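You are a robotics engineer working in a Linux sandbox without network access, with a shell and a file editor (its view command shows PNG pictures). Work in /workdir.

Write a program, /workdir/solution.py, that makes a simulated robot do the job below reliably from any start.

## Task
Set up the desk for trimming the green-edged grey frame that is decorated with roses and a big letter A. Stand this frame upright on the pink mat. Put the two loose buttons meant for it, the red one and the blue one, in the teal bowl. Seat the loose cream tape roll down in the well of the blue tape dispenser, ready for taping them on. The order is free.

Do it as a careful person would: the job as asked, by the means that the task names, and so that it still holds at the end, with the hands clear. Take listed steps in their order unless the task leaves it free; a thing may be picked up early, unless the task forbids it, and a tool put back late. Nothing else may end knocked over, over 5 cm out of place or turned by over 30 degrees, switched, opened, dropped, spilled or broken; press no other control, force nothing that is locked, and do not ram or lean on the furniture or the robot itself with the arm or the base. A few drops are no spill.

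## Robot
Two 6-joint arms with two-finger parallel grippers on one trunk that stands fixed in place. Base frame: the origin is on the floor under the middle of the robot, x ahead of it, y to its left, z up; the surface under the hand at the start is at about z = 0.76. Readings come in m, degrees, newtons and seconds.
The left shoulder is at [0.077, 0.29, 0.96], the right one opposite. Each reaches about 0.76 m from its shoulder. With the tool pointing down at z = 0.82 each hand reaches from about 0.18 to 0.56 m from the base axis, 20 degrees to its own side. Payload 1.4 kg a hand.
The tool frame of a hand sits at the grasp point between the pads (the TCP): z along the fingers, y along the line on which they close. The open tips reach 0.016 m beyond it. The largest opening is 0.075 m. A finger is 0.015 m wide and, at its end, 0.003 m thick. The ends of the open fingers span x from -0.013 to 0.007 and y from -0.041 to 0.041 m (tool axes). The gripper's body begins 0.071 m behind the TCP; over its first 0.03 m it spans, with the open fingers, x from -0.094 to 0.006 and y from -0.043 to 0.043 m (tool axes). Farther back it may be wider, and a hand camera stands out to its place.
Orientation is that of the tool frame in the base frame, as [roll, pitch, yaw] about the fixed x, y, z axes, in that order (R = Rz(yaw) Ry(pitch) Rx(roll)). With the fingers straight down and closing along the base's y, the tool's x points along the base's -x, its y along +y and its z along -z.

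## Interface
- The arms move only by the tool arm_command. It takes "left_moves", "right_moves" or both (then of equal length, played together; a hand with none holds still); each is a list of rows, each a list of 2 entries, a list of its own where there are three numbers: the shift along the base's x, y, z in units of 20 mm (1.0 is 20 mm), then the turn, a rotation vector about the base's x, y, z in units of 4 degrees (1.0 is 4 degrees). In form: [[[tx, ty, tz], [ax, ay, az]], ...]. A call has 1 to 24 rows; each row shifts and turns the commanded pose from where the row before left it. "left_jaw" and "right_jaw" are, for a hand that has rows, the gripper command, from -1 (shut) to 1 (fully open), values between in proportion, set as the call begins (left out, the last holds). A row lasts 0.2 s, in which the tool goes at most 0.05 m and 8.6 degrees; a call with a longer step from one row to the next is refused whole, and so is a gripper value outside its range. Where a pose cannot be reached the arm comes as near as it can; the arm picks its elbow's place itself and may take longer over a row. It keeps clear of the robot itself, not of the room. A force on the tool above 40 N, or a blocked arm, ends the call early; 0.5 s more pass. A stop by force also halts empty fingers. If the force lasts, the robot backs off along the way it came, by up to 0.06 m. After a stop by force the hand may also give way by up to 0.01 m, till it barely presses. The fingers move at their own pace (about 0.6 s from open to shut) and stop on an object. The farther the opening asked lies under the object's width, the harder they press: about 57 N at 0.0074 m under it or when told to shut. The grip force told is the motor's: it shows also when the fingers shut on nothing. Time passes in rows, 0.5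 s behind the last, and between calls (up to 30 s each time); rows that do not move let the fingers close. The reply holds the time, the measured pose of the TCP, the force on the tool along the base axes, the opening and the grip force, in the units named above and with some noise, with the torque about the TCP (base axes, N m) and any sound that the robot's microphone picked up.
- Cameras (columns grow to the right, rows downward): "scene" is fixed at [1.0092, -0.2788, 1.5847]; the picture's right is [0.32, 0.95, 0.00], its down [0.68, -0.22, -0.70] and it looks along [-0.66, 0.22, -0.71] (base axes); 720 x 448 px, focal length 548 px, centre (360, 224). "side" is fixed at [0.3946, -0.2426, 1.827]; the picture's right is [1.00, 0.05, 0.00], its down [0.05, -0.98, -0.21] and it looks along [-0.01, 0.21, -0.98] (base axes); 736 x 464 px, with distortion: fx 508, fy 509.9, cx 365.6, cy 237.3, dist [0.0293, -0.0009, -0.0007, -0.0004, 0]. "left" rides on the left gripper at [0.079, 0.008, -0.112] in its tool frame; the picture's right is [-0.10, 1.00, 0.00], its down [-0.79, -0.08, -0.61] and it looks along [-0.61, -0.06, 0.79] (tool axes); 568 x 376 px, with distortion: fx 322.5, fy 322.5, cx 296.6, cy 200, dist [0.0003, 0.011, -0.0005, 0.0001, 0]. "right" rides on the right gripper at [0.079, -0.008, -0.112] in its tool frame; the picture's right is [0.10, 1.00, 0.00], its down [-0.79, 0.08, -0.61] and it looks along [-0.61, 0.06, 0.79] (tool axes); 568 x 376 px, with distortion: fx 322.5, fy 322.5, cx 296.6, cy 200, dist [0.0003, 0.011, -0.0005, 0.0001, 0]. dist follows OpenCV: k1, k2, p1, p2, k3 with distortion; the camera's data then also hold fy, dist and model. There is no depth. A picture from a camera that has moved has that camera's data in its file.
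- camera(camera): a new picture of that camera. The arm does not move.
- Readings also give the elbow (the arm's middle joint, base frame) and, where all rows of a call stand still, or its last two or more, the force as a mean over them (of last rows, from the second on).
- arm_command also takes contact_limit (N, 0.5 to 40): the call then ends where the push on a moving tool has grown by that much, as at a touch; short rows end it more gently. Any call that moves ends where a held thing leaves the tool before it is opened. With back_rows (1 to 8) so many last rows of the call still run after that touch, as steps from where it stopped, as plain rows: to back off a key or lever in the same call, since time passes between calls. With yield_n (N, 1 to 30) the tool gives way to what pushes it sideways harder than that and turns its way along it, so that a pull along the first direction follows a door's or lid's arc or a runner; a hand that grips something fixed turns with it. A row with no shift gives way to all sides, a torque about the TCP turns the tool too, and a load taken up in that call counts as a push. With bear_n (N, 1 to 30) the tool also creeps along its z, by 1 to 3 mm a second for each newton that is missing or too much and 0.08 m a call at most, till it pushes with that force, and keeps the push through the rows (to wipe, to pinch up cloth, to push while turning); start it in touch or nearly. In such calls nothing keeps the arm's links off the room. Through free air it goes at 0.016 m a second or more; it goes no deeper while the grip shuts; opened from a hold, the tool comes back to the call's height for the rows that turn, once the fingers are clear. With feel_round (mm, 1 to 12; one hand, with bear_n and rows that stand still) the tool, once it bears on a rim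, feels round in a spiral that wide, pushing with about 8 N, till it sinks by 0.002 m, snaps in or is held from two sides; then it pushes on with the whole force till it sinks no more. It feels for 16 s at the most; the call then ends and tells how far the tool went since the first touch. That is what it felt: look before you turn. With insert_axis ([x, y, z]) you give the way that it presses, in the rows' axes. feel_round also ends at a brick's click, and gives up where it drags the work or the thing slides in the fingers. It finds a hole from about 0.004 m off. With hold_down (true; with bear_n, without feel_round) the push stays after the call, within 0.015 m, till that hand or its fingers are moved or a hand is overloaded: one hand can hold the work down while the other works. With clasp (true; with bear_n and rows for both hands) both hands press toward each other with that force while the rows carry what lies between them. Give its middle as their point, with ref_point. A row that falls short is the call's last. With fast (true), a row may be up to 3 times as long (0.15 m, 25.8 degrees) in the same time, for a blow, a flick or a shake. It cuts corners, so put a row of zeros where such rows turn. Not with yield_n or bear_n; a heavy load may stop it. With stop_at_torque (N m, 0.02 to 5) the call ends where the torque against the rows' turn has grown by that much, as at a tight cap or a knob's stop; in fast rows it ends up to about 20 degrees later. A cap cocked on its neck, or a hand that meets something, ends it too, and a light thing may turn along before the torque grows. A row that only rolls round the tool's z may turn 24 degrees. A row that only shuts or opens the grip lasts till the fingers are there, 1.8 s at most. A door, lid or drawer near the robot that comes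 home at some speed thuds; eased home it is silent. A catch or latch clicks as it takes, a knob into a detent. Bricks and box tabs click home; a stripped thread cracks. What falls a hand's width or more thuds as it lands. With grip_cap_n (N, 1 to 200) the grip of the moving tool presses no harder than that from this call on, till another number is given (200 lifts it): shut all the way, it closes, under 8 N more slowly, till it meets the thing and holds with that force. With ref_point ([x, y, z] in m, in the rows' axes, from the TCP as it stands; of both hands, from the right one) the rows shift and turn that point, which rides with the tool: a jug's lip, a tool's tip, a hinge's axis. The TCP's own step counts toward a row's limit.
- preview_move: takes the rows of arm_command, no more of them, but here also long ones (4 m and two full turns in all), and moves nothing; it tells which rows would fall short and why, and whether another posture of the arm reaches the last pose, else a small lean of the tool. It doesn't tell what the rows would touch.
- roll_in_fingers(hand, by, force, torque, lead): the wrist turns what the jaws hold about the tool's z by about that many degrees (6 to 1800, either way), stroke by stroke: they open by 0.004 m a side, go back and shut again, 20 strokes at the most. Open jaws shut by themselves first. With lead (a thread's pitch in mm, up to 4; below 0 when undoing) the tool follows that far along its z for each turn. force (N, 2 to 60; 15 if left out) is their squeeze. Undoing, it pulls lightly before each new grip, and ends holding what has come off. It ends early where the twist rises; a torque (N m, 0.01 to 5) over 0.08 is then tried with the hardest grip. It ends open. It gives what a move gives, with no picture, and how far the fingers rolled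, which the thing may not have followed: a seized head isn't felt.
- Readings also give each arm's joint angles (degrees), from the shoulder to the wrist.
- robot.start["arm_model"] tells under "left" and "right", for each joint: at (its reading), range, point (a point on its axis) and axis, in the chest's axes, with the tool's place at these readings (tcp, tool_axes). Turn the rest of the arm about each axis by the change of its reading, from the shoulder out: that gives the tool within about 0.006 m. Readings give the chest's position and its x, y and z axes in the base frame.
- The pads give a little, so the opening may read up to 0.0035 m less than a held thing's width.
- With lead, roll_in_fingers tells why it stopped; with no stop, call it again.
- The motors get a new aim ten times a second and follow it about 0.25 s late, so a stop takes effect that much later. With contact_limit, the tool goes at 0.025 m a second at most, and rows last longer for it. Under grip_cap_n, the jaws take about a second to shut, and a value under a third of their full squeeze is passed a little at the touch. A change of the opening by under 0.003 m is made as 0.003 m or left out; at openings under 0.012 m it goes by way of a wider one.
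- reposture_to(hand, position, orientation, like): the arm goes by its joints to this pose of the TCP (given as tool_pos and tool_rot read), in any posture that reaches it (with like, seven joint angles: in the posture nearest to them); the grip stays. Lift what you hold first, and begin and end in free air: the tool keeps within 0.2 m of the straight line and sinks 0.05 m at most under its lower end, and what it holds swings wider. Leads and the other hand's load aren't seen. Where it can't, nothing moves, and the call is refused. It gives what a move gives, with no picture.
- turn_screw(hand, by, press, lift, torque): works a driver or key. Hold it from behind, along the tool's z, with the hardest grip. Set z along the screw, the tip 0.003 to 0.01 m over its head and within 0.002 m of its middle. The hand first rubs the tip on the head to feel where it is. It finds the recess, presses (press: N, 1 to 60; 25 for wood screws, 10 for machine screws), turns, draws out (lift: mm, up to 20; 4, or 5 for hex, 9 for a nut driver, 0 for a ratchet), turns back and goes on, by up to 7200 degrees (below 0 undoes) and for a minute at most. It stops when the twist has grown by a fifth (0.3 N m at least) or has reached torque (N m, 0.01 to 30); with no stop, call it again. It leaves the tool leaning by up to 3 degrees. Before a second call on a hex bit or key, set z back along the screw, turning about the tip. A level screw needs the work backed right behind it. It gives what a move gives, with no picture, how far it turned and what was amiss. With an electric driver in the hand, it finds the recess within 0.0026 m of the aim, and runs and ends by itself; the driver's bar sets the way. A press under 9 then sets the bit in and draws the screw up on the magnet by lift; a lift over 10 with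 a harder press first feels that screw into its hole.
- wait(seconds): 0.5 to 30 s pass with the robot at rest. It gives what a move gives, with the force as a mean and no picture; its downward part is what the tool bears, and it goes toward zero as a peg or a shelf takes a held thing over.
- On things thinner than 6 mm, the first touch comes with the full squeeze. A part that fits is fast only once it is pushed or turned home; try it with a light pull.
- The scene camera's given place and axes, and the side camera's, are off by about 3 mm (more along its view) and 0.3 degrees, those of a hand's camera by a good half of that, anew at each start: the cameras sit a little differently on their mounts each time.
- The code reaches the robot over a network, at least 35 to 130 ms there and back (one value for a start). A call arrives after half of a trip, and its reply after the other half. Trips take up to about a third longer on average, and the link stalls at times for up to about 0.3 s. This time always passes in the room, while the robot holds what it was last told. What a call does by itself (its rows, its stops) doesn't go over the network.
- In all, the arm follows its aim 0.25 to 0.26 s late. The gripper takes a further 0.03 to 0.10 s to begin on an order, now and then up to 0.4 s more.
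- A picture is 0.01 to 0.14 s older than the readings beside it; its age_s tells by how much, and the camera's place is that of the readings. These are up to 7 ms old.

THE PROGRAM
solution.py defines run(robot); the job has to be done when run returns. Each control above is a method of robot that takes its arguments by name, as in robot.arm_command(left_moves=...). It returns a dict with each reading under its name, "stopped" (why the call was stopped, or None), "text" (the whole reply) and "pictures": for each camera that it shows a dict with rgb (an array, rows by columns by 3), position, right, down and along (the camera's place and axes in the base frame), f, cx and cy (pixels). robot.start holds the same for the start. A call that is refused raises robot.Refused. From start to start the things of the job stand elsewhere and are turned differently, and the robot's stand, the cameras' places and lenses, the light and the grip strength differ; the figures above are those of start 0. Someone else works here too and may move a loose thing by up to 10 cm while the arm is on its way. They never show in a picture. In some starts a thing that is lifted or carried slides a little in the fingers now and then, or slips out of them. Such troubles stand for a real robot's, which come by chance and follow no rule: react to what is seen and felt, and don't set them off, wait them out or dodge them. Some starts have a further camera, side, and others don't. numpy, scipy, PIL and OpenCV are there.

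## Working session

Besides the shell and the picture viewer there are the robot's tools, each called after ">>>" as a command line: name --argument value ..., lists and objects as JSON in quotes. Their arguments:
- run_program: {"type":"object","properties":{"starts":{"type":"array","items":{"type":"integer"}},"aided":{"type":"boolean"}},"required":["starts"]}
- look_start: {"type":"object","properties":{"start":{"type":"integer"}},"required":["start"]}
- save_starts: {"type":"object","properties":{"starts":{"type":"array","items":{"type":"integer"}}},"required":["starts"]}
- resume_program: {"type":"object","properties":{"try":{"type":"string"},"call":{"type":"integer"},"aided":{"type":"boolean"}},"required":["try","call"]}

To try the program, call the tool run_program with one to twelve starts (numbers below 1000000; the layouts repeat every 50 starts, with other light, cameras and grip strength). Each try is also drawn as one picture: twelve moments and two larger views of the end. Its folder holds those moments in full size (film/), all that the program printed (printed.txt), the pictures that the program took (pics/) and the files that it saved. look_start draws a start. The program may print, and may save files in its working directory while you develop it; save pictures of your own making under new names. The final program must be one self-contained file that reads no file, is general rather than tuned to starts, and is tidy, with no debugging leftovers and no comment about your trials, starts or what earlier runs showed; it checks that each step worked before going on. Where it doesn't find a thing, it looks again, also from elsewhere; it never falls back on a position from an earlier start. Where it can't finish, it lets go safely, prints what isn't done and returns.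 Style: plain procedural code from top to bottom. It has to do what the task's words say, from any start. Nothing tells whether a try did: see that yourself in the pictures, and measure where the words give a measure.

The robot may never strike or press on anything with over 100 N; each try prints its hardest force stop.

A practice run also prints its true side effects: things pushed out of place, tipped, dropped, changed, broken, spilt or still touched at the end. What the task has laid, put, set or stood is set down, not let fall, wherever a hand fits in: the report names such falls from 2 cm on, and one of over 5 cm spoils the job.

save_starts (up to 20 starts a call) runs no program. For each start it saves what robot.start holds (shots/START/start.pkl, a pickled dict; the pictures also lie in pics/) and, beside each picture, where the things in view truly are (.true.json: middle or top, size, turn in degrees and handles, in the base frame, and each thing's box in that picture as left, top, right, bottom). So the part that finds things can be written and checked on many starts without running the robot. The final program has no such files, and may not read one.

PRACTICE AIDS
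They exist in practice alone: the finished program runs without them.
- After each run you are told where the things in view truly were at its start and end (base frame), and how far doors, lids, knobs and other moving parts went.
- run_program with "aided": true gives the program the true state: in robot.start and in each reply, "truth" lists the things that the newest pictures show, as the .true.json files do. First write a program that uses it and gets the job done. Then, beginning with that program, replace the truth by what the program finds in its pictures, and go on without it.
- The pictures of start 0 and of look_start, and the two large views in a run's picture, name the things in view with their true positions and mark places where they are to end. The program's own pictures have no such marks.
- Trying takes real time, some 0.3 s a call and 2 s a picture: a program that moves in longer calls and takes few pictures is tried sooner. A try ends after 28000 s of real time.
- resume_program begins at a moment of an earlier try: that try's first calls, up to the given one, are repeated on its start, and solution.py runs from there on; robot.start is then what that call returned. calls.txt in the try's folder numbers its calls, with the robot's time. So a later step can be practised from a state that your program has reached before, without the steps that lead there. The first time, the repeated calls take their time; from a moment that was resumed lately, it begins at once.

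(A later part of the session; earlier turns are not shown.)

```bash
cd /workdir/dev; cat src/p3.py src/p4.py
```

```text
# ---------------------------------------------------------------- what the things look like

COLOURS = {
    "red": lambda a, b, light: ramp(a, 0.7, 1.0) * ramp(b + 0.45 * a, -0.35, -0.1),
    "blue": lambda a, b, light: ramp(b - 0.5 * a, -0.1, 0.2) * ramp(a, 0.35, 0.15),
    "teal": lambda a, b, light: ramp(a, 0.12, -0.03) * ramp(b, -0.5, -0.3) * ramp(b + a, 0.05, -0.1) * ramp(light, 15, 35),
    "pink": lambda a, b, light: ramp(a, 0.08, 0.2) * ramp(b, -0.05, 0.04) * ramp(light, 40, 70),
    "pale": lambda a, b, light: ramp(a, 0.22, 0.06) * ramp(b, -0.35, -0.15) * ramp(light, 50, 100),
    "grey": lambda a, b, light: ramp(np.abs(a - 0.1), 0.3, 0.15) * ramp(b, -0.5, -0.3) * ramp(light, 250, 220),
    "green": lambda a, b, light: ramp(a, 0.35, 0.2) * ramp(b, -0.15, -0.3) * ramp(light, 190, 140),
    "cream": lambda a, b, light: ramp(a, 0.5, 0.3) * ramp(b, -0.7, -0.45) * ramp(b, 0.03, -0.03) * ramp(light, 60, 110),
    "brown": lambda a, b, light: ramp(a, 0.1, 0.3) * ramp(b, -0.05, -0.2) * ramp(light, 130, 80),
    "dark": lambda a, b, light: ramp(light, 90, 45) * ramp(b, -0.9, -0.55),
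    "wood": lambda a, b, light: ramp(a, 0.0, 0.1) * ramp(b + 0.7 * a, -0.12, -0.27) * ramp(light, 20, 35),
    "ground": lambda *hue: np.maximum(COLOURS["wood"](*hue), COLOURS["pink"](*hue)),
}


def ring(radius, count, height=0.0):
    angles = (np.arange(count) + 0.5) * 2 * np.pi / count
    return np.stack([radius * np.cos(angles), radius * np.sin(angles), np.full(count, height)], 1)


def spots(colour, weight, points, facing=Z, least=0.1):
    """Points that show a colour (or, with a weight below 0, don't) to an eye that they face."""
    points = np.asarray(points, float)
    return colour, weight / len(points), points, np.broadcast_to(facing, points.shape), least


def edges(points, along, facing, least=-0.15, most=2.0, weight=1.0):
    """Rows of point, direction, normal, the range of the cosine to the eye in which it shows, and weight."""
    return np.column_stack([points, np.broadcast_to(along, points.shape), np.broadcast_to(unit(facing), points.shape),
                            np.tile([least, most, weight], (len(points), 1))])


def straight(start, end, facing, step=0.005, **options):
    start, end = np.array(start, float), np.array(end, float)
    count = max(1, round(np.linalg.norm(end - start) / step))
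    return edges(start + (np.arange(count)[:, None] + 0.5) / count * (end - start), unit(end - start), facing, **options)


def button_model(colour):
    return {"spots": [spots(colour, 1, np.vstack([ring(0.004, 3, 0.004), ring(0.008, 7, 0.004)])),
                      spots(colour, -1, ring(0.018, 10))],
            "edges": edges(ring(0.011, 16, 0.003), np.cross(Z, ring(1, 16)), Z),
            "body": np.vstack([ring(0.011, 12, 0.004), [0.004 * Z]]), "step": 0.006, "yaws": [0.0]}


def bowl_model():
    wall = [ring(radius, 60, height) for radius, height in
            [(0.012, 0.008), (0.024, 0.009), (0.034, 0.013), (0.043, 0.021), (0.05, 0.032), (0.055, 0.042), (0.058, 0.046)]]
    return {"spots": [spots("teal", 1, np.vstack([ring(0.02, 6, 0.046), ring(0.042, 14, 0.046)])),
                      spots("teal", -1, ring(0.075, 16, 0.046))],
            "edges": edges(ring(0.0565, 40, 0.046), np.cross(Z, ring(1, 40)), Z),
            "body": np.vstack(wall), "step": 0.012, "yaws": [0.0]}


ROLL_RADIUS, ROLL_WIDTH = 0.0255, 0.019


def roll_model():
    """The origin is on the desk under the roll; its axle runs along x."""
    centre, out, half = ROLL_RADIUS * Z, ring(1, 24)[:, [2, 0, 1]], ROLL_WIDTH / 2
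    upper, around = out[out[:, 2] > 0.3], np.cross(X, out)
    marks = [spots("cream", 1, centre + ROLL_RADIUS * upper + x * X, upper) for x in (-0.005, 0.005)]
    marks.append(spots("cream", -1, ring(0.042, 10, ROLL_RADIUS)))
    lines = [edges(centre + ROLL_RADIUS * normals + x * X, X, normals, -0.09, 0.09)
             for normals in [ring(1, 36)[:, [2, 0, 1]]] for x in (-0.006, 0, 0.006)]
    for side in (-X, X):
        marks.append(spots("dark", 0.5, centre + 0.008 * out[::4] + half * side, side, 0.25))
        marks.append(spots("dark", 0.15, [centre + 0.014 * side], side, -0.2))
        lines.append(edges(centre + ROLL_RADIUS * out + half * side, around, out + side))
        lines.append(edges(centre + 0.0125 * out[::2] + half * side, around[::2], side, 0.2))
        lines.append(edges(centre + 0.0025 * out[::2] + 0.0135 * side, X, out[::2], -0.26, 0.26, 0.7))
    body = [centre + radius * out + x * X for x in (-half, half) for radius in (ROLL_RADIUS, 0.018)]
    return {"spots": marks, "edges": np.vstack(lines), "step": 0.008, "yaws": np.arange(0.0, 180, 30),
            "body": np.vstack(body + [centre + ROLL_RADIUS * out, [centre - 0.0165 * X, centre + 0.0165 * X]])}


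WALL_TOP, BRINK, SEAT = 0.055, 0.0575, 0.0365


def dispenser_model():
    """The origin is on the desk under the middle of the axle's slots; x points away from the cutter."""
    marks = [spots("pale", 1, block([-0.014, 0.008, 0.018, 0.028], [-0.018, 0.018], [WALL_TOP])),
             spots("pale", 0.6, block([0.036, 0.044], [-0.012, 0, 0.012], [0.049])),
             spots("pale", 0.5, block([-0.057, -0.04], [-0.018, 0.018], [0.047])),
             spots("dark", 0.8, block([-0.014, -0.002, 0.01, 0.02], [-0.005, 0.005], [0.052])),
             spots("cream", 0.4, block([-0.05, -0.04, -0.03], [0.0], [0.0565])),
             spots("pale", -1, block([-0.05, -0.02, 0.01, 0.04], [-0.048, 0.048], [0.04]))]
    lines = [straight((0.029, -0.011, 0.053), (0.029, 0.011, 0.053), Z),
             straight((-0.023, -0.009, 0.0565), (-0.023, 0.009, 0.0565), Z),
             straight((-0.068, -0.01, 0.056), (-0.068, 0.01, 0.056), Z)]
    for s in (-1, 1):
        lines += [straight((x0, s * 0.012, WALL_TOP), (x1, s * 0.012, WALL_TOP), Z)
                  for x0, x1 in [(-0.016, -0.004), (0.004, 0.026)]]
        lines += [straight((x, s * 0.012, WALL_TOP), (x, s * 0.0175, WALL_TOP), Z, 0.002) for x in (-0.0032, 0.0032)]
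        lines += [straight((-0.003, s * 0.0175, WALL_TOP), (0.003, s * 0.0175, WALL_TOP), Z, 0.003),
                  straight((-0.058, s * 0.0095, 0.0565), (-0.025, s * 0.0095, 0.0565), Z, 0.008),
                  straight((-0.016, s * 0.024, 0.054), (0.03, s * 0.024, 0.054), Z + s * Y, 0.008),
                  straight((-0.058, s * 0.0275, 0.002), (0.043, s * 0.0275, 0.002), s * Y, 0.015, least=0.1)]
    body = block(span(-0.068, 0.052, 0.005), span(-0.026, 0.026, 0.0052), [0.01, 0.025, 0.04, WALL_TOP])
    return {"spots": marks, "edges": np.vstack(lines), "body": body, "step": 0.01, "yaws": np.arange(0.0, 360, 20)}


# The frame's board, in the frame's own axes: x across it, y up its slope, z out of its decorated face.
BOARD = shift([0, -0.047, 0]) @ turn(X, 51.0)
FEET = np.array([(-0.069, -0.047, 0), (0, -0.047, 0), (0.069, -0.047, 0), (-0.029, 0.063, 0), (0.021, 0.063, 0)])


def frame_model():
    """The origin is on the desk under the frame's middle; its strut stands toward y."""
    across, up, face = BOARD[:3, :3].T
    heights = span(0.02, 0.16, 0.028)
    marks = [spots("grey", 1, carry(BOARD, block([-0.047, 0.05], [0.1, 0.12, 0.14], [0.011])), face, 0.2),
             spots("grey", 0.6, carry(BOARD, block(span(-0.04, 0.04, 0.02), [0.155], [0.011])), face, 0.2),
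             spots("green", 0.7, carry(BOARD, block([-0.064, 0.064], heights, [0.004])), face, 0.2),
             spots("brown", 0.8, carry(BOARD, block([-0.012, 0.012], [0.05, 0.08, 0.11], [0.012])), face, 0.2),
             spots("ground", -1, carry(BOARD, block([-0.05, 0.05], heights, [0.006])), face, -0.1),
             spots("brown", 1.5, carry(BOARD, block([-0.055, 0, 0.055], heights[1:], [0.0])), -face, 0.15),
             spots("brown", 0.5, [(0, 0.052, 0.02), (0, 0.045, 0.04)], Y, 0.15),
             spots("ground", 1, carry(BOARD, block([-0.09, 0.09], heights[1:], [0.0])), Z, -1)]
    lines = []
    for left, right, top, depth, least in [(-0.069, 0.068, 0.17, 0.003, -2), (-0.057, 0.062, 0.164, 0.012, 0.1)]:
        corners = carry(BOARD, np.array([(left, 0.01, depth), (left, top, depth), (right, top, depth), (right, 0.01, depth)]))
        lines += [straight(a, b, face, 0.012, least=least) for a, b in zip(corners, corners[1:])]
    lines.append(straight(*carry(BOARD, block([-0.055, 0.06], [-0.001], [0.012])), face, 0.015, least=0.1))
    corners = [(-0.024, 0.044, 0.05), (-0.029, 0.063, 0), (0.021, 0.063, 0), (0.017, 0.044, 0.05)]
    lines += [straight(a, b, Y + 0.3 * Z, 0.008, least=0.0) for a, b in zip(corners, corners[1:])]
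    board = [block(span(-0.069, 0.069, 0.01), span(0, 0.172, 0.01), [0.0]),
             block(span(-0.058, 0.058, 0.01), span(0.003, 0.163, 0.01), [0.011]),
             block(span(-0.05, 0.04, 0.01), span(0.015, 0.145, 0.01), [0.025])]
    strut = [(x, 0.063 - 0.035 * t, 0.09 * t) for x in span(-0.029, 0.021, 0.01) for t in span(0, 1, 0.1)]
    return {"spots": marks, "edges": np.vstack(lines), "body": np.vstack([carry(BOARD, np.vstack(board)), strut]),
            "step": 0.018, "yaws": np.arange(0.0, 360, 20)}


def upper_part(model, floor):
    marks = [(colour, weight, points[points[:, 2] > floor], normals[points[:, 2] > floor], least)
             for colour, weight, points, normals, least in model["spots"] if points[:, 2].max() > floor]
    return dict(model, spots=marks, edges=model["edges"][model["edges"][:, 2] > floor])


SEATED_ROLL = upper_part(roll_model(), WALL_TOP - SEAT + ROLL_RADIUS + 0.001)
MODELS = {"frame": frame_model(), "dispenser": dispenser_model(), "bowl": bowl_model(), "roll": roll_model(),
          "red button": button_model("red"), "blue button": button_model("blue")}


# ---------------------------------------------------------------- finding things

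def colour_map(picture, colour):
    if colour not in picture:
        picture[colour] = (255 * COLOURS[colour](*hues(picture["rgb"])) * picture["open"]).astype(np.uint8)
    return picture[colour]


def edge_map(picture, level):
    """Strength and doubled direction of the picture's edges, widened more at each level."""
    if ("edges", level) not in picture:
        image = np.log(blur(picture["rgb"].astype(np.float32), 0.8) + 25)
        image = np.dstack([0.6 * image.mean(-1), image[..., 0] - image[..., 1], image[..., 2] - image[..., 1]])
        down, right = np.gradient(image, axis=(0, 1))
        xx, yy, xy = (right**2).sum(-1), (down**2).sum(-1), (right * down).sum(-1)
        field = np.dstack([xx - yy, 2 * xy]) / (1.5 * blur(xx + yy, 2) + 0.025**2)[..., None]
        field = blur(field * picture["open"][..., None], 0.7 * 2**level) * [1, 1.35, 2.2, 3.5][level]
        picture["edges", level] = (1000 * field).astype(np.int16)
    return picture["edges", level]


def judge(model, pictures, T, detail=None):
    """How well the model fits the pictures at each of the poses T, and in how many pictures it would show.

    Colours always count; edges count too if detail gives the length (m) to which they are to fit.
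    """
    colour, colour_seen, edge, edge_seen = np.zeros((4, len(T)))
    for picture in pictures:
        eye = carry(inverse(T), picture["pose"][None, :3, 3])[:, 0]
        distance = np.linalg.norm(eye, axis=1, keepdims=True)

        def cosine(points, normals):
            return (eye @ normals.T - (points * normals).sum(1)) / distance

        found, shown, due, best = np.zeros((4, len(T)))
        for name, weight, points, normals, least in model["spots"]:
            pixels, facing = project(picture, carry(T, points)), cosine(points, normals) > least
            found += weight * (sample(colour_map(picture, name), pixels) * facing).sum(1) / 255
            shown += abs(weight) * (sample(picture["open"], pixels) * facing).sum(1)
            due += abs(weight) * facing.sum(1)
            best += max(weight, 0) * facing.sum(1)
        shown /= due + 1e-6
        colour, colour_seen = colour + shown * found / (best + 1e-6), colour_seen + shown**2
        if detail is not None and shown.any():
            points, along, normals, limits = np.split(model["edges"], 4, axis=1)
            pixels = project(picture, carry(T, points))
            dx, dy = np.moveaxis(project(picture, carry(T, points + 0.001 * along)) - pixels, -1, 0)
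            length, facing = np.hypot(dx, dy) + 1e-6, cosine(points, normals)
            weight = length * limits[:, 2] * (facing > limits[:, 0]) * (facing < limits[:, 1])
            weight /= weight.sum(1, keepdims=True) + 1e-6
            level = int(np.clip(np.log2(detail * picture["f"] / distance.mean() / 1.2) + 0.5, 0, 3))
            field = sample(edge_map(picture, level), pixels) / 1000
            edge += (weight * (field[..., 0] * (dy**2 - dx**2) - field[..., 1] * 2 * dx * dy) / length**2).sum(1)
            edge_seen += (weight * sample(picture["open"], pixels)).sum(1)
    return colour / (colour_seen + 0.4) + 1.3 * edge / (edge_seen + 0.4), colour_seen


def refine(model, pictures, T, spread, axes=None):
    """Climb from the pose T to the best fit nearby. spread is a twist in the pose axes, or in the thing's own."""
    axes = T if axes is None else axes
    mean, spread, rest = np.zeros(6), np.asarray(spread, float), inverse(axes) @ T
    scale, size = spread, np.abs(model["body"][:, :2]).max()
    for _ in range(8):
        twists = mean + scale * rng.normal(size=(80, 6))
        scores = judge(model, pictures, axes @ twist(twists) @ rest, max(scale[:3].max(), 0.5 * size * scale[3:].max()))[0]
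        best = twists[np.argsort(-scores + 0.003 * ((twists / (spread + 1e-9)) ** 2).sum(1))[:10]]
        scale = 0.35 * scale + 0.65 * np.sqrt(best.var(0) + 0.5 * (best.mean(0) - mean) ** 2)
        mean = best.mean(0)
    T = axes @ twist(mean) @ rest
    (score,), (views,) = judge(model, pictures, T[None], 0.0015)
    return T, score * (views + 0.4) / (views + 0.15)


def search(model, pictures, around, reach, taken=np.zeros((0, 3)), rest=np.eye(4), keep=3):
    """The likeliest pose, and its score, of a thing that rests within reach of a place, but not on the taken points."""
    step, yaws = model["step"], model["yaws"]
    tries = block(*[middle + span(-r, r, step) for middle, r in zip(around, reach)], yaws)
    tries = tries[cKDTree(taken[:, :2]).query(tries[:, :2])[0] > 0.009]
    if not len(tries):
        return standing(*around, 0.0), 0.0
    scores = np.concatenate([judge(model, pictures, standing(*tries[i:i + 4000].T) @ rest)[0]
                             for i in range(0, len(tries), 4000)])
    tries = tries[np.argsort(-scores)[:600]]
    tries = tries[np.argsort(-judge(model, pictures, standing(*tries.T) @ rest, 0.5 * step)[0])]
    spread, fits = [0.6 * step, 0.6 * step, 0, 0, 0, 0.2 * (len(yaws) > 1)], []
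    while len(tries) and len(fits) < keep:
        fits.append(refine(model, pictures, standing(*tries[0]) @ rest, spread, standing(*tries[0])))
        apart = np.abs(tries - tries[0])
        tries = tries[(np.hypot(apart[:, 0], apart[:, 1]) > 2.2 * step) | (np.abs(apart[:, 2] - 180) < 140)]
    return best_of(fits)


def best_of(fits):
    return max(fits, key=lambda fit: fit[1])


def body(name):
    return carry(things[name], MODELS[name]["body"])


def without(picture, points):
    """A copy of the picture in which what lies behind these points counts as hidden."""
    copy = {key: picture[key] for key in ("rgb", "pose", "f", "fy", "cx", "cy", "lens")}
    outline = cv2.convexHull(project(picture, points).astype(np.int32))
    copy["open"] = picture["open"] * cv2.erode(cv2.fillConvexPoly(np.ones_like(picture["open"]), outline, 0), disc(7))
    return copy


def disc(size):
    return cv2.getStructuringElement(cv2.MORPH_ELLIPSE, (size, size))


# ---------------------------------------------------------------- the mat and the clutter

PLAN_CELL = 0.004
PLAN = block(span(0.1, 1.0, PLAN_CELL), span(-0.66, 0.66, PLAN_CELL), [DESK]).reshape(226, -1, 3)


def share_of_views(pictures, colour):
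    """For each cell of PLAN, the share of the pictures that see this colour there."""
    pixels = [project(picture, PLAN) for picture in pictures]
    shown = sum(sample(picture["open"], at) for picture, at in zip(pictures, pixels))
    found = sum(sample(cv2.medianBlur(colour_map(picture, colour), 5), at) / 255 for picture, at in zip(pictures, pixels))
    return found / (shown + 0.1)


def largest_patch(mask, worth=1.0):
    labels, count = ndimage.label(mask)
    if not count:
        return mask
    return (labels == 1 + np.argmax(ndimage.sum(mask * worth, labels, np.arange(count) + 1))).astype(np.uint8)


def filled(mask):
    hull = np.zeros_like(mask)
    return cv2.fillConvexPoly(hull, cv2.convexHull(cv2.findNonZero(mask)), 1) if mask.any() else hull


def map_desk(pictures):
    """Find the free part of the mat, and the clutter: the space through which no camera saw the bare top."""
    pink = share_of_views(pictures, "pink")
    mat = largest_patch(cv2.morphologyEx((pink > 0.6).astype(np.uint8), cv2.MORPH_OPEN, disc(7)), pink)
    if mat.sum() * PLAN_CELL**2 < 0.015:
        return False
    state["mat"] = ndimage.distance_transform_edt(mat) * PLAN_CELL
    wood = (share_of_views(pictures, "wood") > 0.85).astype(np.uint8)
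    state["desk"] = ndimage.distance_transform_edt(filled(cv2.morphologyEx(wood, cv2.MORPH_OPEN, disc(11)))) * PLAN_CELL
    columns = PLAN[::3, ::3]
    voxels = columns.reshape(-1, 1, 3) + span(0.012, 0.228, 0.012)[:, None] * Z
    free = cKDTree(np.vstack([body(name) for name in things])).query(voxels, distance_upper_bound=0.035)[0] < 1
    views = np.zeros(free.shape, int)
    for picture in pictures:
        on_mat = np.zeros_like(picture["open"])
        outline = project(picture, PLAN[mat > 0]).clip(-3000, 3000).astype(np.int32)
        cv2.fillConvexPoly(on_mat, cv2.convexHull(outline), 1)
        bare = np.maximum(colour_map(picture, "wood"), colour_map(picture, "pink") * on_mat)
        bare = cv2.morphologyEx((bare > 110).astype(np.uint8), cv2.MORPH_CLOSE, disc(3))
        pixels = project(picture, voxels)
        free |= sample(cv2.erode(bare, disc(3)), pixels, cv2.INTER_NEAREST) > 0
        views += sample(picture["open"], pixels)
    solid = (~free & (views >= 2)).reshape(columns.shape[:2] + (-1,)) & (state["desk"][::3, ::3, None] > 0.04)
    solid = np.logical_and.accumulate(solid, axis=2)
    lying_on_mat = PLAN[cv2.erode(filled(mat), disc(7)) > mat] + 0.018 * Z
    state["clutter"] = np.vstack([voxels[solid.reshape(free.shape)], lying_on_mat])
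    tall = np.kron(solid[..., 2], np.ones((3, 3)))[:PLAN.shape[0], :PLAN.shape[1]]
    state["aside"] = ndimage.distance_transform_edt(tall == 0) * PLAN_CELL
    return True


def room(table, points):
    """How far inside a region of PLAN the points lie."""
    cells = np.rint((points[..., :2] - PLAN[0, 0, :2]) / PLAN_CELL).astype(int)
    return table[cells[..., 0].clip(0, len(table) - 1), cells[..., 1].clip(0, table.shape[1] - 1)]
```

```bash
cd /workdir/dev; cat wrapper.py lib.py edit.py show.sh; ls; ls ..
```

```text
import sys; sys.path.insert(0,'/workdir/dev')
from hooks import dev_run
def run(robot): dev_run(robot)
import sys, os, glob, pickle, time
sys.path.insert(0,'/workdir/dev')
def source(parts): return ''.join(open(f'/workdir/dev/src/{p}.py').read() for p in parts)
def load_parts(g, parts):
    for p in parts:
        f=f'/workdir/dev/src/{p}.py'; exec(compile(open(f).read(),f,'exec'),g)
import numpy as np
np.set_printoptions(precision=3,suppress=True,linewidth=200)
class Rec:
    def __init__(s,robot): s.r=robot; s.start=robot.start; s.Refused=robot.Refused; s.log=[]; s.truth=robot.start.get('truth')
    def __getattr__(s,n):
        f=getattr(s.r,n)
        def call(**kw):
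            rep=f(**kw); s.log.append((n,kw,rep))
            if rep.get('truth'): s.truth=rep['truth']
            if n!='camera':
                h='left' if 'left_moves' in kw else 'right'; o={k:v for k,v in kw.items() if not k.endswith('_moves')}
                say(f"  #{len(s.log)} t={rep['time']:.1f} {h[0]} n={len(kw.get(h+'_moves',[]))}",o or '',rep[h+'_tool_pos'],'F',rep[h+'_contact_force'],'gap',rep[h+'_finger_gap'],rep[h+'_grasp_force'],rep['stopped'] or '',[v for k,v in rep.items() if 'sound' in k or 'hear' in k] or '')
            return rep
        return call
    def dump(s): pickle.dump((s.start,s.log),open('log.pkl','wb'))
class Done(Exception): pass
class Replay:
    class Refused(Exception): pass
    def __init__(s,run):
        s.start,s.log=pickle.load(open(glob.glob(f'/workdir/runs/{run}/log.pkl')[0],'rb')); s.i=0; s.truth=s.start.get('truth')
    def __getattr__(s,n):
        def call(**kw):
            if s.i>=len(s.log) or s.log[s.i][0]!=n: raise Done(s.i)
            s.i+=1; rep=s.log[s.i-1][2]
            if rep.get('truth'): s.truth=rep['truth']
            return rep
        return call
SAY=['say.txt']
def say(*a):
    if SAY[0] is None: print(*a)
    else:
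        with open(SAY[0],'a') as f: print(*a,file=f)
import re
def sub(f,a,b):
    f=f'/workdir/dev/src/{f}.py'; s=open(f).read(); assert s.count(a)==1,(f,a,s.count(a)); open(f,'w').write(s.replace(a,b))
def swap(f,name,new):
    f=f'/workdir/dev/src/{f}.py'; s=open(f).read(); m=re.search(r'^def '+name+r'\(.*?(?=^\n\n|\Z)',s,re.S|re.M); open(f,'w').write(s[:m.start()]+new.lstrip('\n')+s[m.end():])
#!/bin/bash
# show.sh run [pattern-from] [pattern-to]
sed -e 's/stopped in row/STOP/; s/ (left hand)//; s/ (right hand)//; s/right_jaw/jaw/; s/left_jaw/jaw/; s/.grip_cap_n.: 200, //' /workdir/runs/$1/say.txt | sed -n "/${2:-.}/,/${3:-ZZZ}/p" | cut -c1-${W:-150}
__pycache__
base0.py
base1.py
common.py
e1.py
e2.py
edit.py
ev.py
evr.sh
evs.py
evv.py
exp1.py
exp2.py
hooks.py
kin.py
lib.py
mkviews.py
pics.py
reg.py
regall.py
sh.py
show.sh
snap.py
src
src_v1
src_v2
t1.py
t10.py
t10h.py
t11.py
t2.py
t20.py
t21.py
t22.py
t23.py
t24.py
t25.py
t3.py
t30.py
t31.py
t32.py
t33.py
t4.py
t40.py
t41.py
t42.py
t43.py
t44.py
t45.py
t46.py
t47.py
t48.py
t5.py
t50.py
t51.py
t52.py
t53.py
t6.py
t7.py
t8.py
t9.py
wrapper.py
dev
pics
runs
shots
solution.py
start0
tmp
```

```bash
cd /workdir/dev; cat hooks.py; cat t23.py; cat t24.py; cat ev.py; ls ../runs
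```

```text
from lib import *
def install(g):
    np=g['np']; state=g['state']; things=g['things']
    def tru(name):
        T=state['robot'].truth
        if not T: return None
        k={'frame':'decorated letter frame','bowl':'bead bowl','roll':'tape roll','dispenser':'tape dispenser'}.get(name,'button')
        return [t for t in T if t['name']==k]
    def fmt(name,T):
        c={'roll':[0,0,0.0255],'dispenser':[-0.007,0,0.028],'frame':[0,0,0.069],'bowl':[0,0,0.023]}.get(name,[0,0,0.002]); P=T[:3,:3]@c+T[:3,3]; yaw=np.degrees(np.arctan2(T[1,0],T[0,0]))
        s=f'{(P*1e3).round(1)} yaw {yaw:.0f}'; t=tru(name)
        if t:
            t=min(t,key=lambda t:np.linalg.norm(P-t['centre'])); a=(yaw-t['yaw']-90*(name=='dispenser')+90)%180-90
            s+=f" err {((P-t['centre'])*1e3).round(1)}"+('' if 'b' in name else f' {a:.1f}')
        return s
    def note(tag,*a):
        if tag=='plan': p=a[0]; say('PLAN',p['name'],p['hand'],'final' if p['final'] else 'STOPOVER',f"{p['score']:.1f}",'place',p['place'][:3,3],'skew',np.degrees(g['untwist'](p['skew'])[3:]).round(),'q',g['joints_for'](p['hand'],things[p['name']]@p['skew']@p['hold']).round(),g['joints_for'](p['hand'],p['place']@p['hold']).round())
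        elif len(a)>2 and np.shape(a[1])==(4,4): say(tag,a[0],fmt(a[0],a[1]),np.round(a[2],2),*[(np.asarray(x)*1e3).round(1) if isinstance(x,np.ndarray) else x for x in a[3:]])
        elif tag in ('near','down','blocked','step') and isinstance(a[0],np.ndarray) and tru('roll') and tru('dispenser'):
            D=tru('dispenser')[0]; t=g['turn'](g['Z'],-D['yaw']-90.0)[:3,:3]@(np.array(tru('roll')[0]['centre'])-D['centre'])-[0.007,0,-0.028]
            say(('  ' if tag=='step' else '')+tag,*[(np.asarray(x)*1e3).round(1) for x in a],'true',(t*1e3).round(1),'strip',[t.get('foot_top_z') for t in state['robot'].truth if t['name']=='tape strip'])
        else: say(tag,*[(np.asarray(x)*1e3).round(1) if isinstance(x,(np.ndarray,float)) else x for x in a])
    g['note']=note
    look0=g['look']
    def look(c):
        p=look0(c)
        if c in g['SIDE']: say(f"  pic#{getattr(state['robot'],'i',0) if isinstance(state['robot'],Replay) else len(state['robot'].log)}",c[0],'' if p['placed'] else 'UNPLACED',f"q={p['quality']:.2f} a={p['area']*1e4:.0f} chi={p.get('chi',-1):.0f}",(p.get('miss',np.zeros(6))*[1e3,1e3,1e3,57,57,57]).round(1))
        return p
    g['look']=look
    travel0=g['travel']
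    def travel(*a,**k):
        ok=travel0(*a,**k)
        if not ok: say('TRAVEL FAILED',a)
        return ok
    g['travel']=travel
PARTS=['p1','p2','p3','p4','p5','p6']
def dev_run(robot):
    g={}; load_parts(g,PARTS); install(g); robot=Rec(robot); open('source.py','w').write(source(PARTS)); t=time.process_time()
    try: g['run'](robot)
    finally: robot.dump(); say('cpu',time.process_time()-t)
from lib import *; import common as C
load_parts(globals(),['p1','p2','p3','p4','p5','p6'])
import types
from ev import truths
for s in map(int,sys.argv[1:]):
    d=C.load(s); begin(types.SimpleNamespace(start=d)); state['reply']=dict(d)
    for h in SIDE: state['reply'][h+'_joint angles']=np.insert(PARK,2,0)
    V=pickle.load(open(f'/workdir/tmp/views{s}.pkl','rb')); things.update(truths(C.truth(s))); map_desk(list(V.values())); out=f'{s:2d}'; t=time.time()
    A,o=C.deskframe(s); lever=cKDTree(np.linspace([0.045,-0.35,0.17],[0.19,-0.35,0.08],20)@A.T+o)
    for n in ('roll','frame','red button','blue button'):
        p=plan_move(n,*goals(n)); tag=''
        if p is None:
            p=plan_move(n,*stopovers(n))
            if p: things[n]=p['place']; tag=p['hand'][0]+'>'; p=plan_move(n,*goals(n))
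        if p is None: out+=f' | {n[:4]} NONE {tag}'; continue
        tl=[np.degrees(np.arccos(-(T@p['hold'])[2,2])) for T in (things[n],p['place'])]
        out+=f" | {tag}{p['hand'][0]} {p['score']:.1f} t{tl[0]:.0f},{tl[1]:.0f}"
        if n=='frame': out+=f" e{room(state['mat'],carry(p['place'],FEET)).min()*1e3:.0f} k{np.degrees(untwist(p['skew'])[5]):.0f}"
        if 'blue' in n: c,r=arm_balls(p['hand'],joints_for(p['hand'],stations(n,p['place']@p['hold'])),0.035); out+=f" lever {(lever.query(c)[0]-r).min()*1e3-8:.0f}"
        things[n]=p['place']
    print(out,f'{time.time()-t:.0f}s')
from ev import *
import types
def setup(s):
    d=C.load(s); begin(types.SimpleNamespace(start=d)); state['reply']=dict(d)
    for h in SIDE: state['reply'][h+'_joint angles']=np.insert(PARK,2,0)
    V=pickle.load(open(f'/workdir/tmp/views{s}.pkl','rb')); things.update(truths(C.truth(s))); map_desk(list(V.values())); return V
if __name__=='__main__':
  ims=[]
  for s,n in ((23,'red button'),(33,'roll'),(36,'frame'),(15,'frame')):
    V=setup(s); ims.append(V['side']['rgb']); print(s,{k:(v[:2,3].round(3).tolist(),round(np.degrees(untwist(v)[5]))) for k,v in things.items()})
    H,_=grasps(n); P,c=goals(n)
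    for h in SIDE:
        T=sources(n)[0][:,None]@H; e=ease(h,n,T); q=joints_for(h,stations(n,T[e>-50]))
        print(h,'src reach',(e>-50).sum(),'clear',np.sort(clearance(h,q,OPENING[n],obstacles(h,n),touching=True).min(-1))[::-1][:6]*1e3, 'best margins',margin(joints_for(h,stations(n,T))).max((0,1)))
        T=P[:,None]@H; e=ease(h,n,T); q=joints_for(h,stations(n,T[e>-50][:3000]))
        print(h,'dst reach',(e>-50).sum(),'clear',np.sort(clearance(h,q,0.033,obstacles(h,n,'dispenser' if n=='roll' else None),touching=True).min(-1))[::-1][:6]*1e3)
  C.sheet(ims,2,'/workdir/tmp/s.png')
from lib import *; import common as C
load_parts(globals(),['p1','p2','p3','p4','p5','p6'])
def truths(T,red=None):
    N={t['name']:t for t in T}; out={}
    for n,k in (('frame','decorated letter frame'),('bowl','bead bowl'),('roll','tape roll')):
        if k in N: out[n]=standing(*N[k]['centre'][:2],N[k]['yaw'])
    if 'tape dispenser' in N: k=N['tape dispenser']; out['dispenser']=standing(*k['centre'][:2],k['yaw']+90)@shift(0.007*X)
    bs=sorted([t for t in T if t['name']=='button'],key=lambda t:-t['centre'][1])
    if len(bs)>=2: out['red button'],out['blue button']=[standing(*b['centre'][:2],0.) for b in (bs[0],bs[-1])]
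    return out
def err(n,T,G):
    d=(T[:2,3]-G[:2,3])*1e3; a=np.degrees(untwist(inverse(G)@T)[5])
    if n=='roll': a=(a+90)%180-90
    if 'bowl' in n or 'button' in n: a=0
    return np.r_[d,a]
def draw(p,n,T,col=(0,255,255),im=None,k=1):
    im=cv2.resize(p['rgb'],None,fx=k,fy=k,interpolation=cv2.INTER_CUBIC) if im is None else im
    E=MODELS[n]['edges']; eye=carry(inverse(T),p['pose'][None,:3,3])[0]; c=((eye-E[:,:3])*E[:,6:9]).sum(1)/np.linalg.norm(eye); E=E[(c>E[:,9])&(c<E[:,10])]
    for u in project(p,carry(T,E[:,:3])): cv2.circle(im,tuple(np.rint((u+0.5)*k-0.5).astype(int).tolist()),1,col,-1)
    return im
def crop(p,n,T,size=240,G=None,half=None):
    B=carry(T,MODELS[n]['body']); u=project(p,B); c=(u.max(0)+u.min(0))/2; r=half or max(12,(u.max(0)-u.min(0)).max()*0.65); k=size/2/r
    q=dict(p); q['f']=p['f']*k; q['fy']=p['fy']*k; q['cx']=(p['cx']-c[0]+r)*k; q['cy']=(p['cy']-c[1]+r)*k
    q['rgb']=cv2.warpAffine(p['rgb'],np.array([[k,0,(r-c[0])*k],[0,k,(r-c[1])*k]]),(size,size),flags=cv2.INTER_CUBIC)
    im=draw(q,n,T)
    return im if G is None else draw(q,n,G,(255,0,255),im)
if __name__=='__main__':
    cams=sys.argv[1].split(','); names=[n for n in MODELS if sys.argv[2]=='all' or n.split()[0] in sys.argv[2].split(',')]
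    for s in map(int,sys.argv[3:]):
        V=pickle.load(open(f'/workdir/tmp/views{s}.pkl','rb')); P=[V[c] for c in cams]; G=truths(C.truth(s)); t=time.time(); R={}
        if s in (16,17,23): G['red button'],G['blue button']=G['blue button'],G['red button']
        for n in names:
            r=search(n,P); e=err(n,r[0][0],G[n]); bad=[sc for T,sc in r if np.abs(err(n,T,G[n])/[20,20,15]).max()>1]
            R[n]=(e,r[0][1],max(bad+[0]),r[0][0],G[n])
        pickle.dump((R,time.time()-t),open(f'/workdir/tmp/det{s}.pkl','wb'))
003_start0
004_start4
004_start7
005_start4
005_start7
006_start4
007_start0
007_start1
007_start2
008_start2
008_start4
009_start2
009_start4
010_start4
011_start0
011_start1
011_start3
012_start3
013_start3
014_start3
015_start3
016_start3
017_start0
017_start1
017_start5
017_start6
018_start11
018_start12
018_start23
018_start30
018_start37
018_start38
018_start8
018_start9
```

```bash
cd /workdir/dev; cp -r src src_v3; ./show.sh 018_start23 | grep -v '^  ' | cut -c1-170 | head -120
```

```text
find frame [318.  125.5 829. ] yaw 94 err [-1.   3.5  0. ] 0.5 [1.56]
find dispenser [644.9  -3.9 788. ] yaw 45 [1.4]
find bowl [ 707.6 -235.9  783. ] yaw 0 err [-1.4  2.1  0. ] [2.05]
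find roll [514.1  73.8 785.5] yaw 85 err [1.1 2.8 0.5] 1.1 [1.51 0.36]
find red button [ 558.3 -107.9  762. ] yaw 0 err [0.3 2.1 0. ] [ 1.78 -0.02]
find blue button [508.4 -88.4 762. ] yaw 0 err [0.4 1.6 0. ] [2.01 0.01]
PLAN roll right final 5.0 place [0.65  0.001 0.781] skew [15.  2. 15.] q [ 42.  65.  47.  41. 109.  30.] [ 24.  70.  41.  25.  75. -11.]
refit roll [515.7  73.7 785.5] yaw 84 err [2.7 2.7 0.5] -0.3 [1.65 1.65] False
refit roll [515.9  73.3 785.5] yaw 84 err [2.9 2.3 0.5] -0.1 [1.53 1.53] False
down 1.3 [-1.5  2.5 -0.5]
took roll right
refit dispenser [646.5  -2.9 788. ] yaw 44 err [3.5 4.1 0. ] -0.6 [1.17 0.68] False
regauge roll [646.1  -0.1 851.6] yaw 134 err [3.1 3.9 0.6] -0.2 [1.12 1.2 ] [ 3.5  0.  -1.4 19.9 -0.  -2.2]
near [-0.9  0.3 98.9] true [ 0.1 -0.  99. ] strip [[0.816, 0.816]]
near [-0.7 -0.4 64.5] true [ 0.1 -0.  63. ] strip [[0.814, 0.816]]
down [-0.9  1.1 45.5] 9.8 true [ 0.1 -0.  46. ] strip [[0.811, 0.817]]
loose roll [653.5   2.  795.4] yaw 134 err [5.5 4.  0.4] 0.2 [1.28]
seated roll [651.    1.5 795.6] yaw 133 err [3.  3.5 0.6] -0.7 [1.69]
PLAN frame left final 6.8 place [0.708 0.22  0.762] skew [0. 0. 0.] q [ 58.  -9. 148.  23. 124. -31.] [ 16.  62.  44.  46. 117. -48.]
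refit frame [316.6 126.2 829. ] yaw 94 err [-2.4  4.2  0. ] 0.5 [1.58 1.58] False
refit frame [316.9 125.7 829. ] yaw 95 err [-2.1  3.7  0. ] 1.3 [1.41 1.42] False
took frame left
regauge frame [694.  211.2 843.5] yaw 116 err [4.  3.2 3.5] -1.5 [1.31 1.41] [ -2.9   2.8  -8.6  35.2 -19.8  52.8]
down 7.3
refit frame [710.9 219.1 831. ] yaw 120 err [3.9 4.1 0. ] -1.3 [1.41 1.32] False
PLAN red button right final 5.2 place [ 0.708 -0.236  0.776] skew [0. 0. 0.] q [ 10.  67.  52.  53.  44. -73.] [ 7. 67. 55. 13. 96.  7.]
refit red button [ 559.1 -114.   762. ] yaw 0 err [ 1.1 -4.   0. ] [1.29 1.29] False
refit red button [ 560.2 -117.5  762. ] yaw 0 err [ 2.2 -7.5  0. ] [1.12 1.11] False
down -1.7 [ 1.  -0.3  1.4]
took red button right
setback
find frame [708.4 219.2 831. ] yaw 120 err [1.4 4.2 0. ] -1.2 [1.67 1.84]
find dispenser [644.3  -4.6 788. ] yaw 45 [0.74 1.32]
find bowl [ 707.4 -236.3  783. ] yaw 0 err [-1.6  1.7  0. ] [2.03 2.23]
find roll [649.7   0.7 794.9] yaw 135 err [ 1.7  2.7 -0.1] 0.8 [1.16 1.91]
find red button [ 561.2 -100.2  762. ] yaw 0 err [0.2 1.8 0. ] [ 1.75 -0.01]
find blue button [508.3 -88.2 762. ] yaw 0 err [0.3 1.8 0. ] [1.98 0.01 2.18]
PLAN red button right final 5.2 place [ 0.707 -0.236  0.776] skew [0. 0. 0.] q [ 26.  47.  98.  -7. 110.  21.] [ 7. 69. 51. 16. 96.  7.]
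refit red button [557.7 -99.3 762. ] yaw 0 err [-3.3  2.7  0. ] [1.36 1.36] False
refit red button [ 553.7 -100.5  762. ] yaw 0 err [-7.3  1.5  0. ] [1.14 1.14] False
down -1.5 [-0.2  0.6  2.4]
took red button right
setback
find frame [708.2 219.  831. ] yaw 120 err [1.2 4.  0. ] -1.3 [1.68 1.84]
find dispenser [644.3  -4.4 788. ] yaw 45 [0.75 1.33]
find bowl [ 707.4 -236.   783. ] yaw 0 err [-1.6  2.   0. ] [2.03 2.23]
find roll [649.8   0.7 794.7] yaw 135 err [ 1.8  2.7 -0.3] 0.7 [1.17 1.92]
find red button [585.6 -95.6 762. ] yaw 0 err [0.6 2.4 0. ] [ 1.78 -0.01]
find blue button [508.4 -88.3 762. ] yaw 0 err [0.4 1.7 0. ] [2.   0.01 2.2 ]
PLAN red button right final 5.2 place [ 0.707 -0.236  0.776] skew [0. 0. 0.] q [ 16.  52.  87.  -1.  70. -18.] [ 7. 69. 51. 16. 96.  7.]
refit red button [ 583.2 -101.2  762. ] yaw 0 err [-1.8 -3.2  0. ] [1.13 1.23] False
refit red button [722.3  13.2 762. ] yaw 0 err [137.3 111.2   0. ] [1.24 1.44] True
setback
PLAN blue button right STOPOVER 4.6 place [ 0.51 -0.04  0.76] skew [0. 0. 0.] q [ 22.  58.  65.  52.  69. -64.] [ 28.  57.  67.  39.  79. -27.]
refit red button [716.4   6.  762. ] yaw 0 err [131.4 104.    0. ] [0.13 0.93] False
refit blue button [508.8 -88.5 762. ] yaw 0 err [0.8 1.5 0. ] [2.06 2.06] False
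refit blue button [508.9 -89.5 762. ] yaw 0 err [0.9 0.5 0. ] [1.99 1.99] False
down -2.1 [2.  0.8 1.4]
took blue button right
refit red button [715.4   4.9 762. ] yaw 0 err [130.4 102.9   0. ] [0.13 0.94] False
down -0.1
refit blue button [510.5 -37.6 762. ] yaw -30 err [1.5 2.4 0. ] [1.48 1.48] False
PLAN blue button right STOPOVER 3.6 place [ 0.51 -0.04  0.76] skew [0. 0. 0.] q [ 33.  63.  54.  54. 113.  63.] [30. 55. 72. 33. 91.  2.]
refit red button [715.1   5.1 762. ] yaw 0 err [130.1 103.1   0. ] [0.12 0.93] False
refit blue button [508.5 -37.1 762. ] yaw -30 err [-0.5  2.9  0. ] [2.11 2.11] False
refit blue button [508.1 -37.5 762. ] yaw -30 err [-0.9  2.5  0. ] [1.44 1.46] False
down -0.3 [-0.3  1.5  0.5]
took blue button right
refit red button [715.    5.1 762. ] yaw 0 err [130.  103.1   0. ] [0.09 0.92] False
down -0.6
refit blue button [512.  -39.8 762. ] yaw 30 err [-0.   2.2  0. ] [1.87 1.87] False
PLAN blue button left STOPOVER 2.6 place [ 0.51 -0.04  0.76] skew [0. 0. 0.] q [36. 69. 46. 43. 86. -5.] [37. 68. 47. 42. 86. -5.]
refit dispenser [645.5  -4.5 788. ] yaw 44 err [2.5 2.5 0. ] -1.0 [1.1  0.79] False
refit red button [715.2   5.3 762. ] yaw 0 err [130.2 103.3   0. ] [0.11 0.92] False
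refit blue button [511.5 -39.8 762. ] yaw 30 err [-0.5  2.2  0. ] [2.13 2.13] False
refit blue button [511.6 -39.4 762. ] yaw 30 err [-0.4  2.6  0. ] [1.48 1.48] False
down 0.6 [-1.   0.4 -0.2]
took blue button left
refit dispenser [645.8  -4.3 788. ] yaw 44 err [2.8 2.7 0. ] -1.1 [1.1  1.08] False
refit red button [715.2   5.1 762. ] yaw 0 err [130.2 103.1   0. ] [0.1  0.93] False
down 0.4
refit blue button [511.6 -44.8 762. ] yaw 30 err [0.6 3.2 0. ] [1.93 1.93] False
PLAN blue button right STOPOVER 1.6 place [ 0.51 -0.04  0.76] skew [0. 0. 0.] q [ 27.  59.  62.  46.  74. -43.] [ 29.  56.  70.  34.  85. -13.]
refit red button [715.8   5.5 762. ] yaw 0 err [130.8 103.5   0. ] [0.11 0.93] False
refit blue button [511.3 -46.1 762. ] yaw 30 err [0.3 1.9 0. ] [1.96 1.96] False
refit blue button [511.5 -46.7 762. ] yaw 30 err [0.5 1.3 0. ] [1.93 1.93] False
down -1.8 [0.8 0.6 1.6]
took blue button right
refit red button [716.4   6.  762. ] yaw 0 err [131.4 104.    0. ] [0.1  0.93] False
down 0.6
refit blue button [512.7 -38.2 762. ] yaw -0 err [0.7 1.8 0. ] [1.67 1.67] False
PLAN blue button left STOPOVER 0.5 place [ 0.51 -0.04  0.76] skew [0. 0. 0.] q [ 35.  68.  45.  45.  79. -20.] [37. 66. 50. 41. 92.  9.]
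refit red button [716.3   5.  762. ] yaw 0 err [131.3 103.    0. ] [0.1  0.92] False
refit blue button [512.  -36.9 762. ] yaw -0 err [0.  3.1 0. ] [2.13 2.13] False
refit blue button [512.1 -36.6 762. ] yaw -0 err [0.1 3.4 0. ] [1.98 1.98] False
down 0.5 [-0.3 -0.1 -0.5]
took blue button left
refit red button [717.3   4.1 762. ] yaw 0 err [132.3 102.1   0. ] [0.13 0.94] False
down 1.9
refit blue button [512.1 -46.  762. ] yaw 30 err [0.1 3.  0. ] [1.93 1.93] False
PLAN blue button right STOPOVER -0.4 place [ 0.51 -0.04  0.76] skew [0. 0. 0.] q [ 30.  56.  69.  37. 103.  30.] [29. 55. 71. 33. 91.  2.]
refit red button [716.2   6.  762. ] yaw 0 err [131.2 104.    0. ] [0.1  0.91] False
refit blue button [511.7 -46.2 762. ] yaw 30 err [-0.3  2.8  0. ] [2.1 2.1] False
refit blue button [511.2 -47.  762. ] yaw 30 err [-0.8  2.   0. ] [1.95 1.95] False
down -1.4 [0.6 1.  1.3]
took blue button right
refit red button [716.3   5.9 762. ] yaw 0 err [131.3 103.9   0. ] [0.09 0.92] False
down 0.0
refit blue button [511.9 -38.9 762. ] yaw 60 err [-0.1  2.1  0. ] [1.88 1.88] False
PLAN blue button right STOPOVER -1.4 place [ 0.51 -0.04  0.76] skew [0. 0. 0.] q [ 29.  56.  69.  35.  84. -13.] [30. 56. 70. 34. 97. 17.]
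refit red button [718.3   3.9 762. ] yaw 0 err [133.3 101.9   0. ] [0.15 0.93] False
refit blue button [511.2 -40.1 762. ] yaw 60 err [-0.8  0.9  0. ] [1.56 1.56] False
refit blue button [510.8 -40.1 762. ] yaw 60 err [-1.2  0.9  0. ] [1.49 1.49] False
down -1.4 [1.1 1.4 1. ]
took blue button right
refit red button [716.5   6.  762. ] yaw 0 err [131.5 104.    0. ] [0.12 0.92] False
down -0.5
refit blue button [514.3 -36.8 762. ] yaw 30 err [0.3 2.2 0. ] [1.9 1.9] False
PLAN blue button right STOPOVER -2.4 place [ 0.51 -0.04  0.76] skew [0. 0. 0.] q [ 33.  65.  50.  56. 113.  63.] [ 33.  63.  54.  54. 113.  63.]
refit red button [716.2   6.  762. ] yaw 0 err [131.2 104.    0. ] [0.11 0.93] False
```

```bash
cd /workdir/dev; ls ../runs/018_start23; cat t53.py; cat t47.py
```

```text
calls.txt
film
film.png
log.pkl
pics
printed.txt
say.txt
solution.py
source.py
# t53.py RUN out.png idx... : montage of logged pictures
from lib import *
from PIL import Image
run=sys.argv[1]; start,log=pickle.load(open(f'/workdir/runs/{run}/log.pkl','rb'))
ims=[]
for i in map(int,sys.argv[3:]):
    n,kw,r=log[i-1]; im=Image.fromarray(np.asarray(r['pictures'][kw['camera']]['rgb'])); ims.append(im.resize((568,376)))
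W=2 if len(ims)<5 else 3; H=(len(ims)+W-1)//W; M=Image.new('RGB',(568*W,376*H))
for k,im in enumerate(ims): M.paste(im,(568*(k%W),376*(k//W)))
M.save('/workdir/tmp/'+sys.argv[2])
from lib import *
g=globals(); load_parts(g,['p1'])
run=sys.argv[1]; a,b=int(sys.argv[2]),int(sys.argv[3])
start,log=pickle.load(open(f'/workdir/runs/{run}/log.pkl','rb'))
J=lambda r,h: np.array(r[h+'_joint angles'])[[0,1,3,4,5,6]]
aim={h:chain(h,J(start,h))[0] for h in SIDE}; prev={h:J(start,h) for h in SIDE}
if len(sys.argv)>4:
    import snap; A=snap.snapshot(sys.argv[4],int(sys.argv[5]))[1]; aim={h:chain(h,A[h]['aim'])[0] for h in SIDE}
paim={h:solve_joints(h,aim[h]) for h in SIDE}
np.set_printoptions(precision=2,formatter={'float':lambda x:f'{x:5.1f}'})
for i,(n,kw,r) in enumerate(log,1):
    if n!='arm_command': continue
    h='left' if 'left_moves' in kw else 'right'
    for s,t in kw[h+'_moves']:
        T=aim[h].copy(); T[:3,3]+=np.array(s)*0.02; T[:3,:3]=Rotation.from_rotvec(np.radians(np.array(t)*4)).as_matrix()@T[:3,:3]; aim[h]=T
    q=J(r,h); qa=solve_joints(h,aim[h]); N={t['name']:t for t in r.get('truth') or []}
    if a<=i<=b: print(i,len(kw[h+'_moves']),'da',(qa-paim[h]),'dq',(q-prev[h]),'a-q',(qa-q),'p',np.array(r[h+'_tool_pos'])*1e3,'tr-p',(np.array(N['tape roll']['centre'])-r[h+'_tool_pos'])*1e3 if 'tape roll' in N else '',r[h+'_contact_force'][2],'STOP' if r['stopped'] else '')
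    if r['stopped']:
        aim[h]=chain(h,q)[0]; qa=q
    prev[h]=q; paim[h]=qa
print(q)
```

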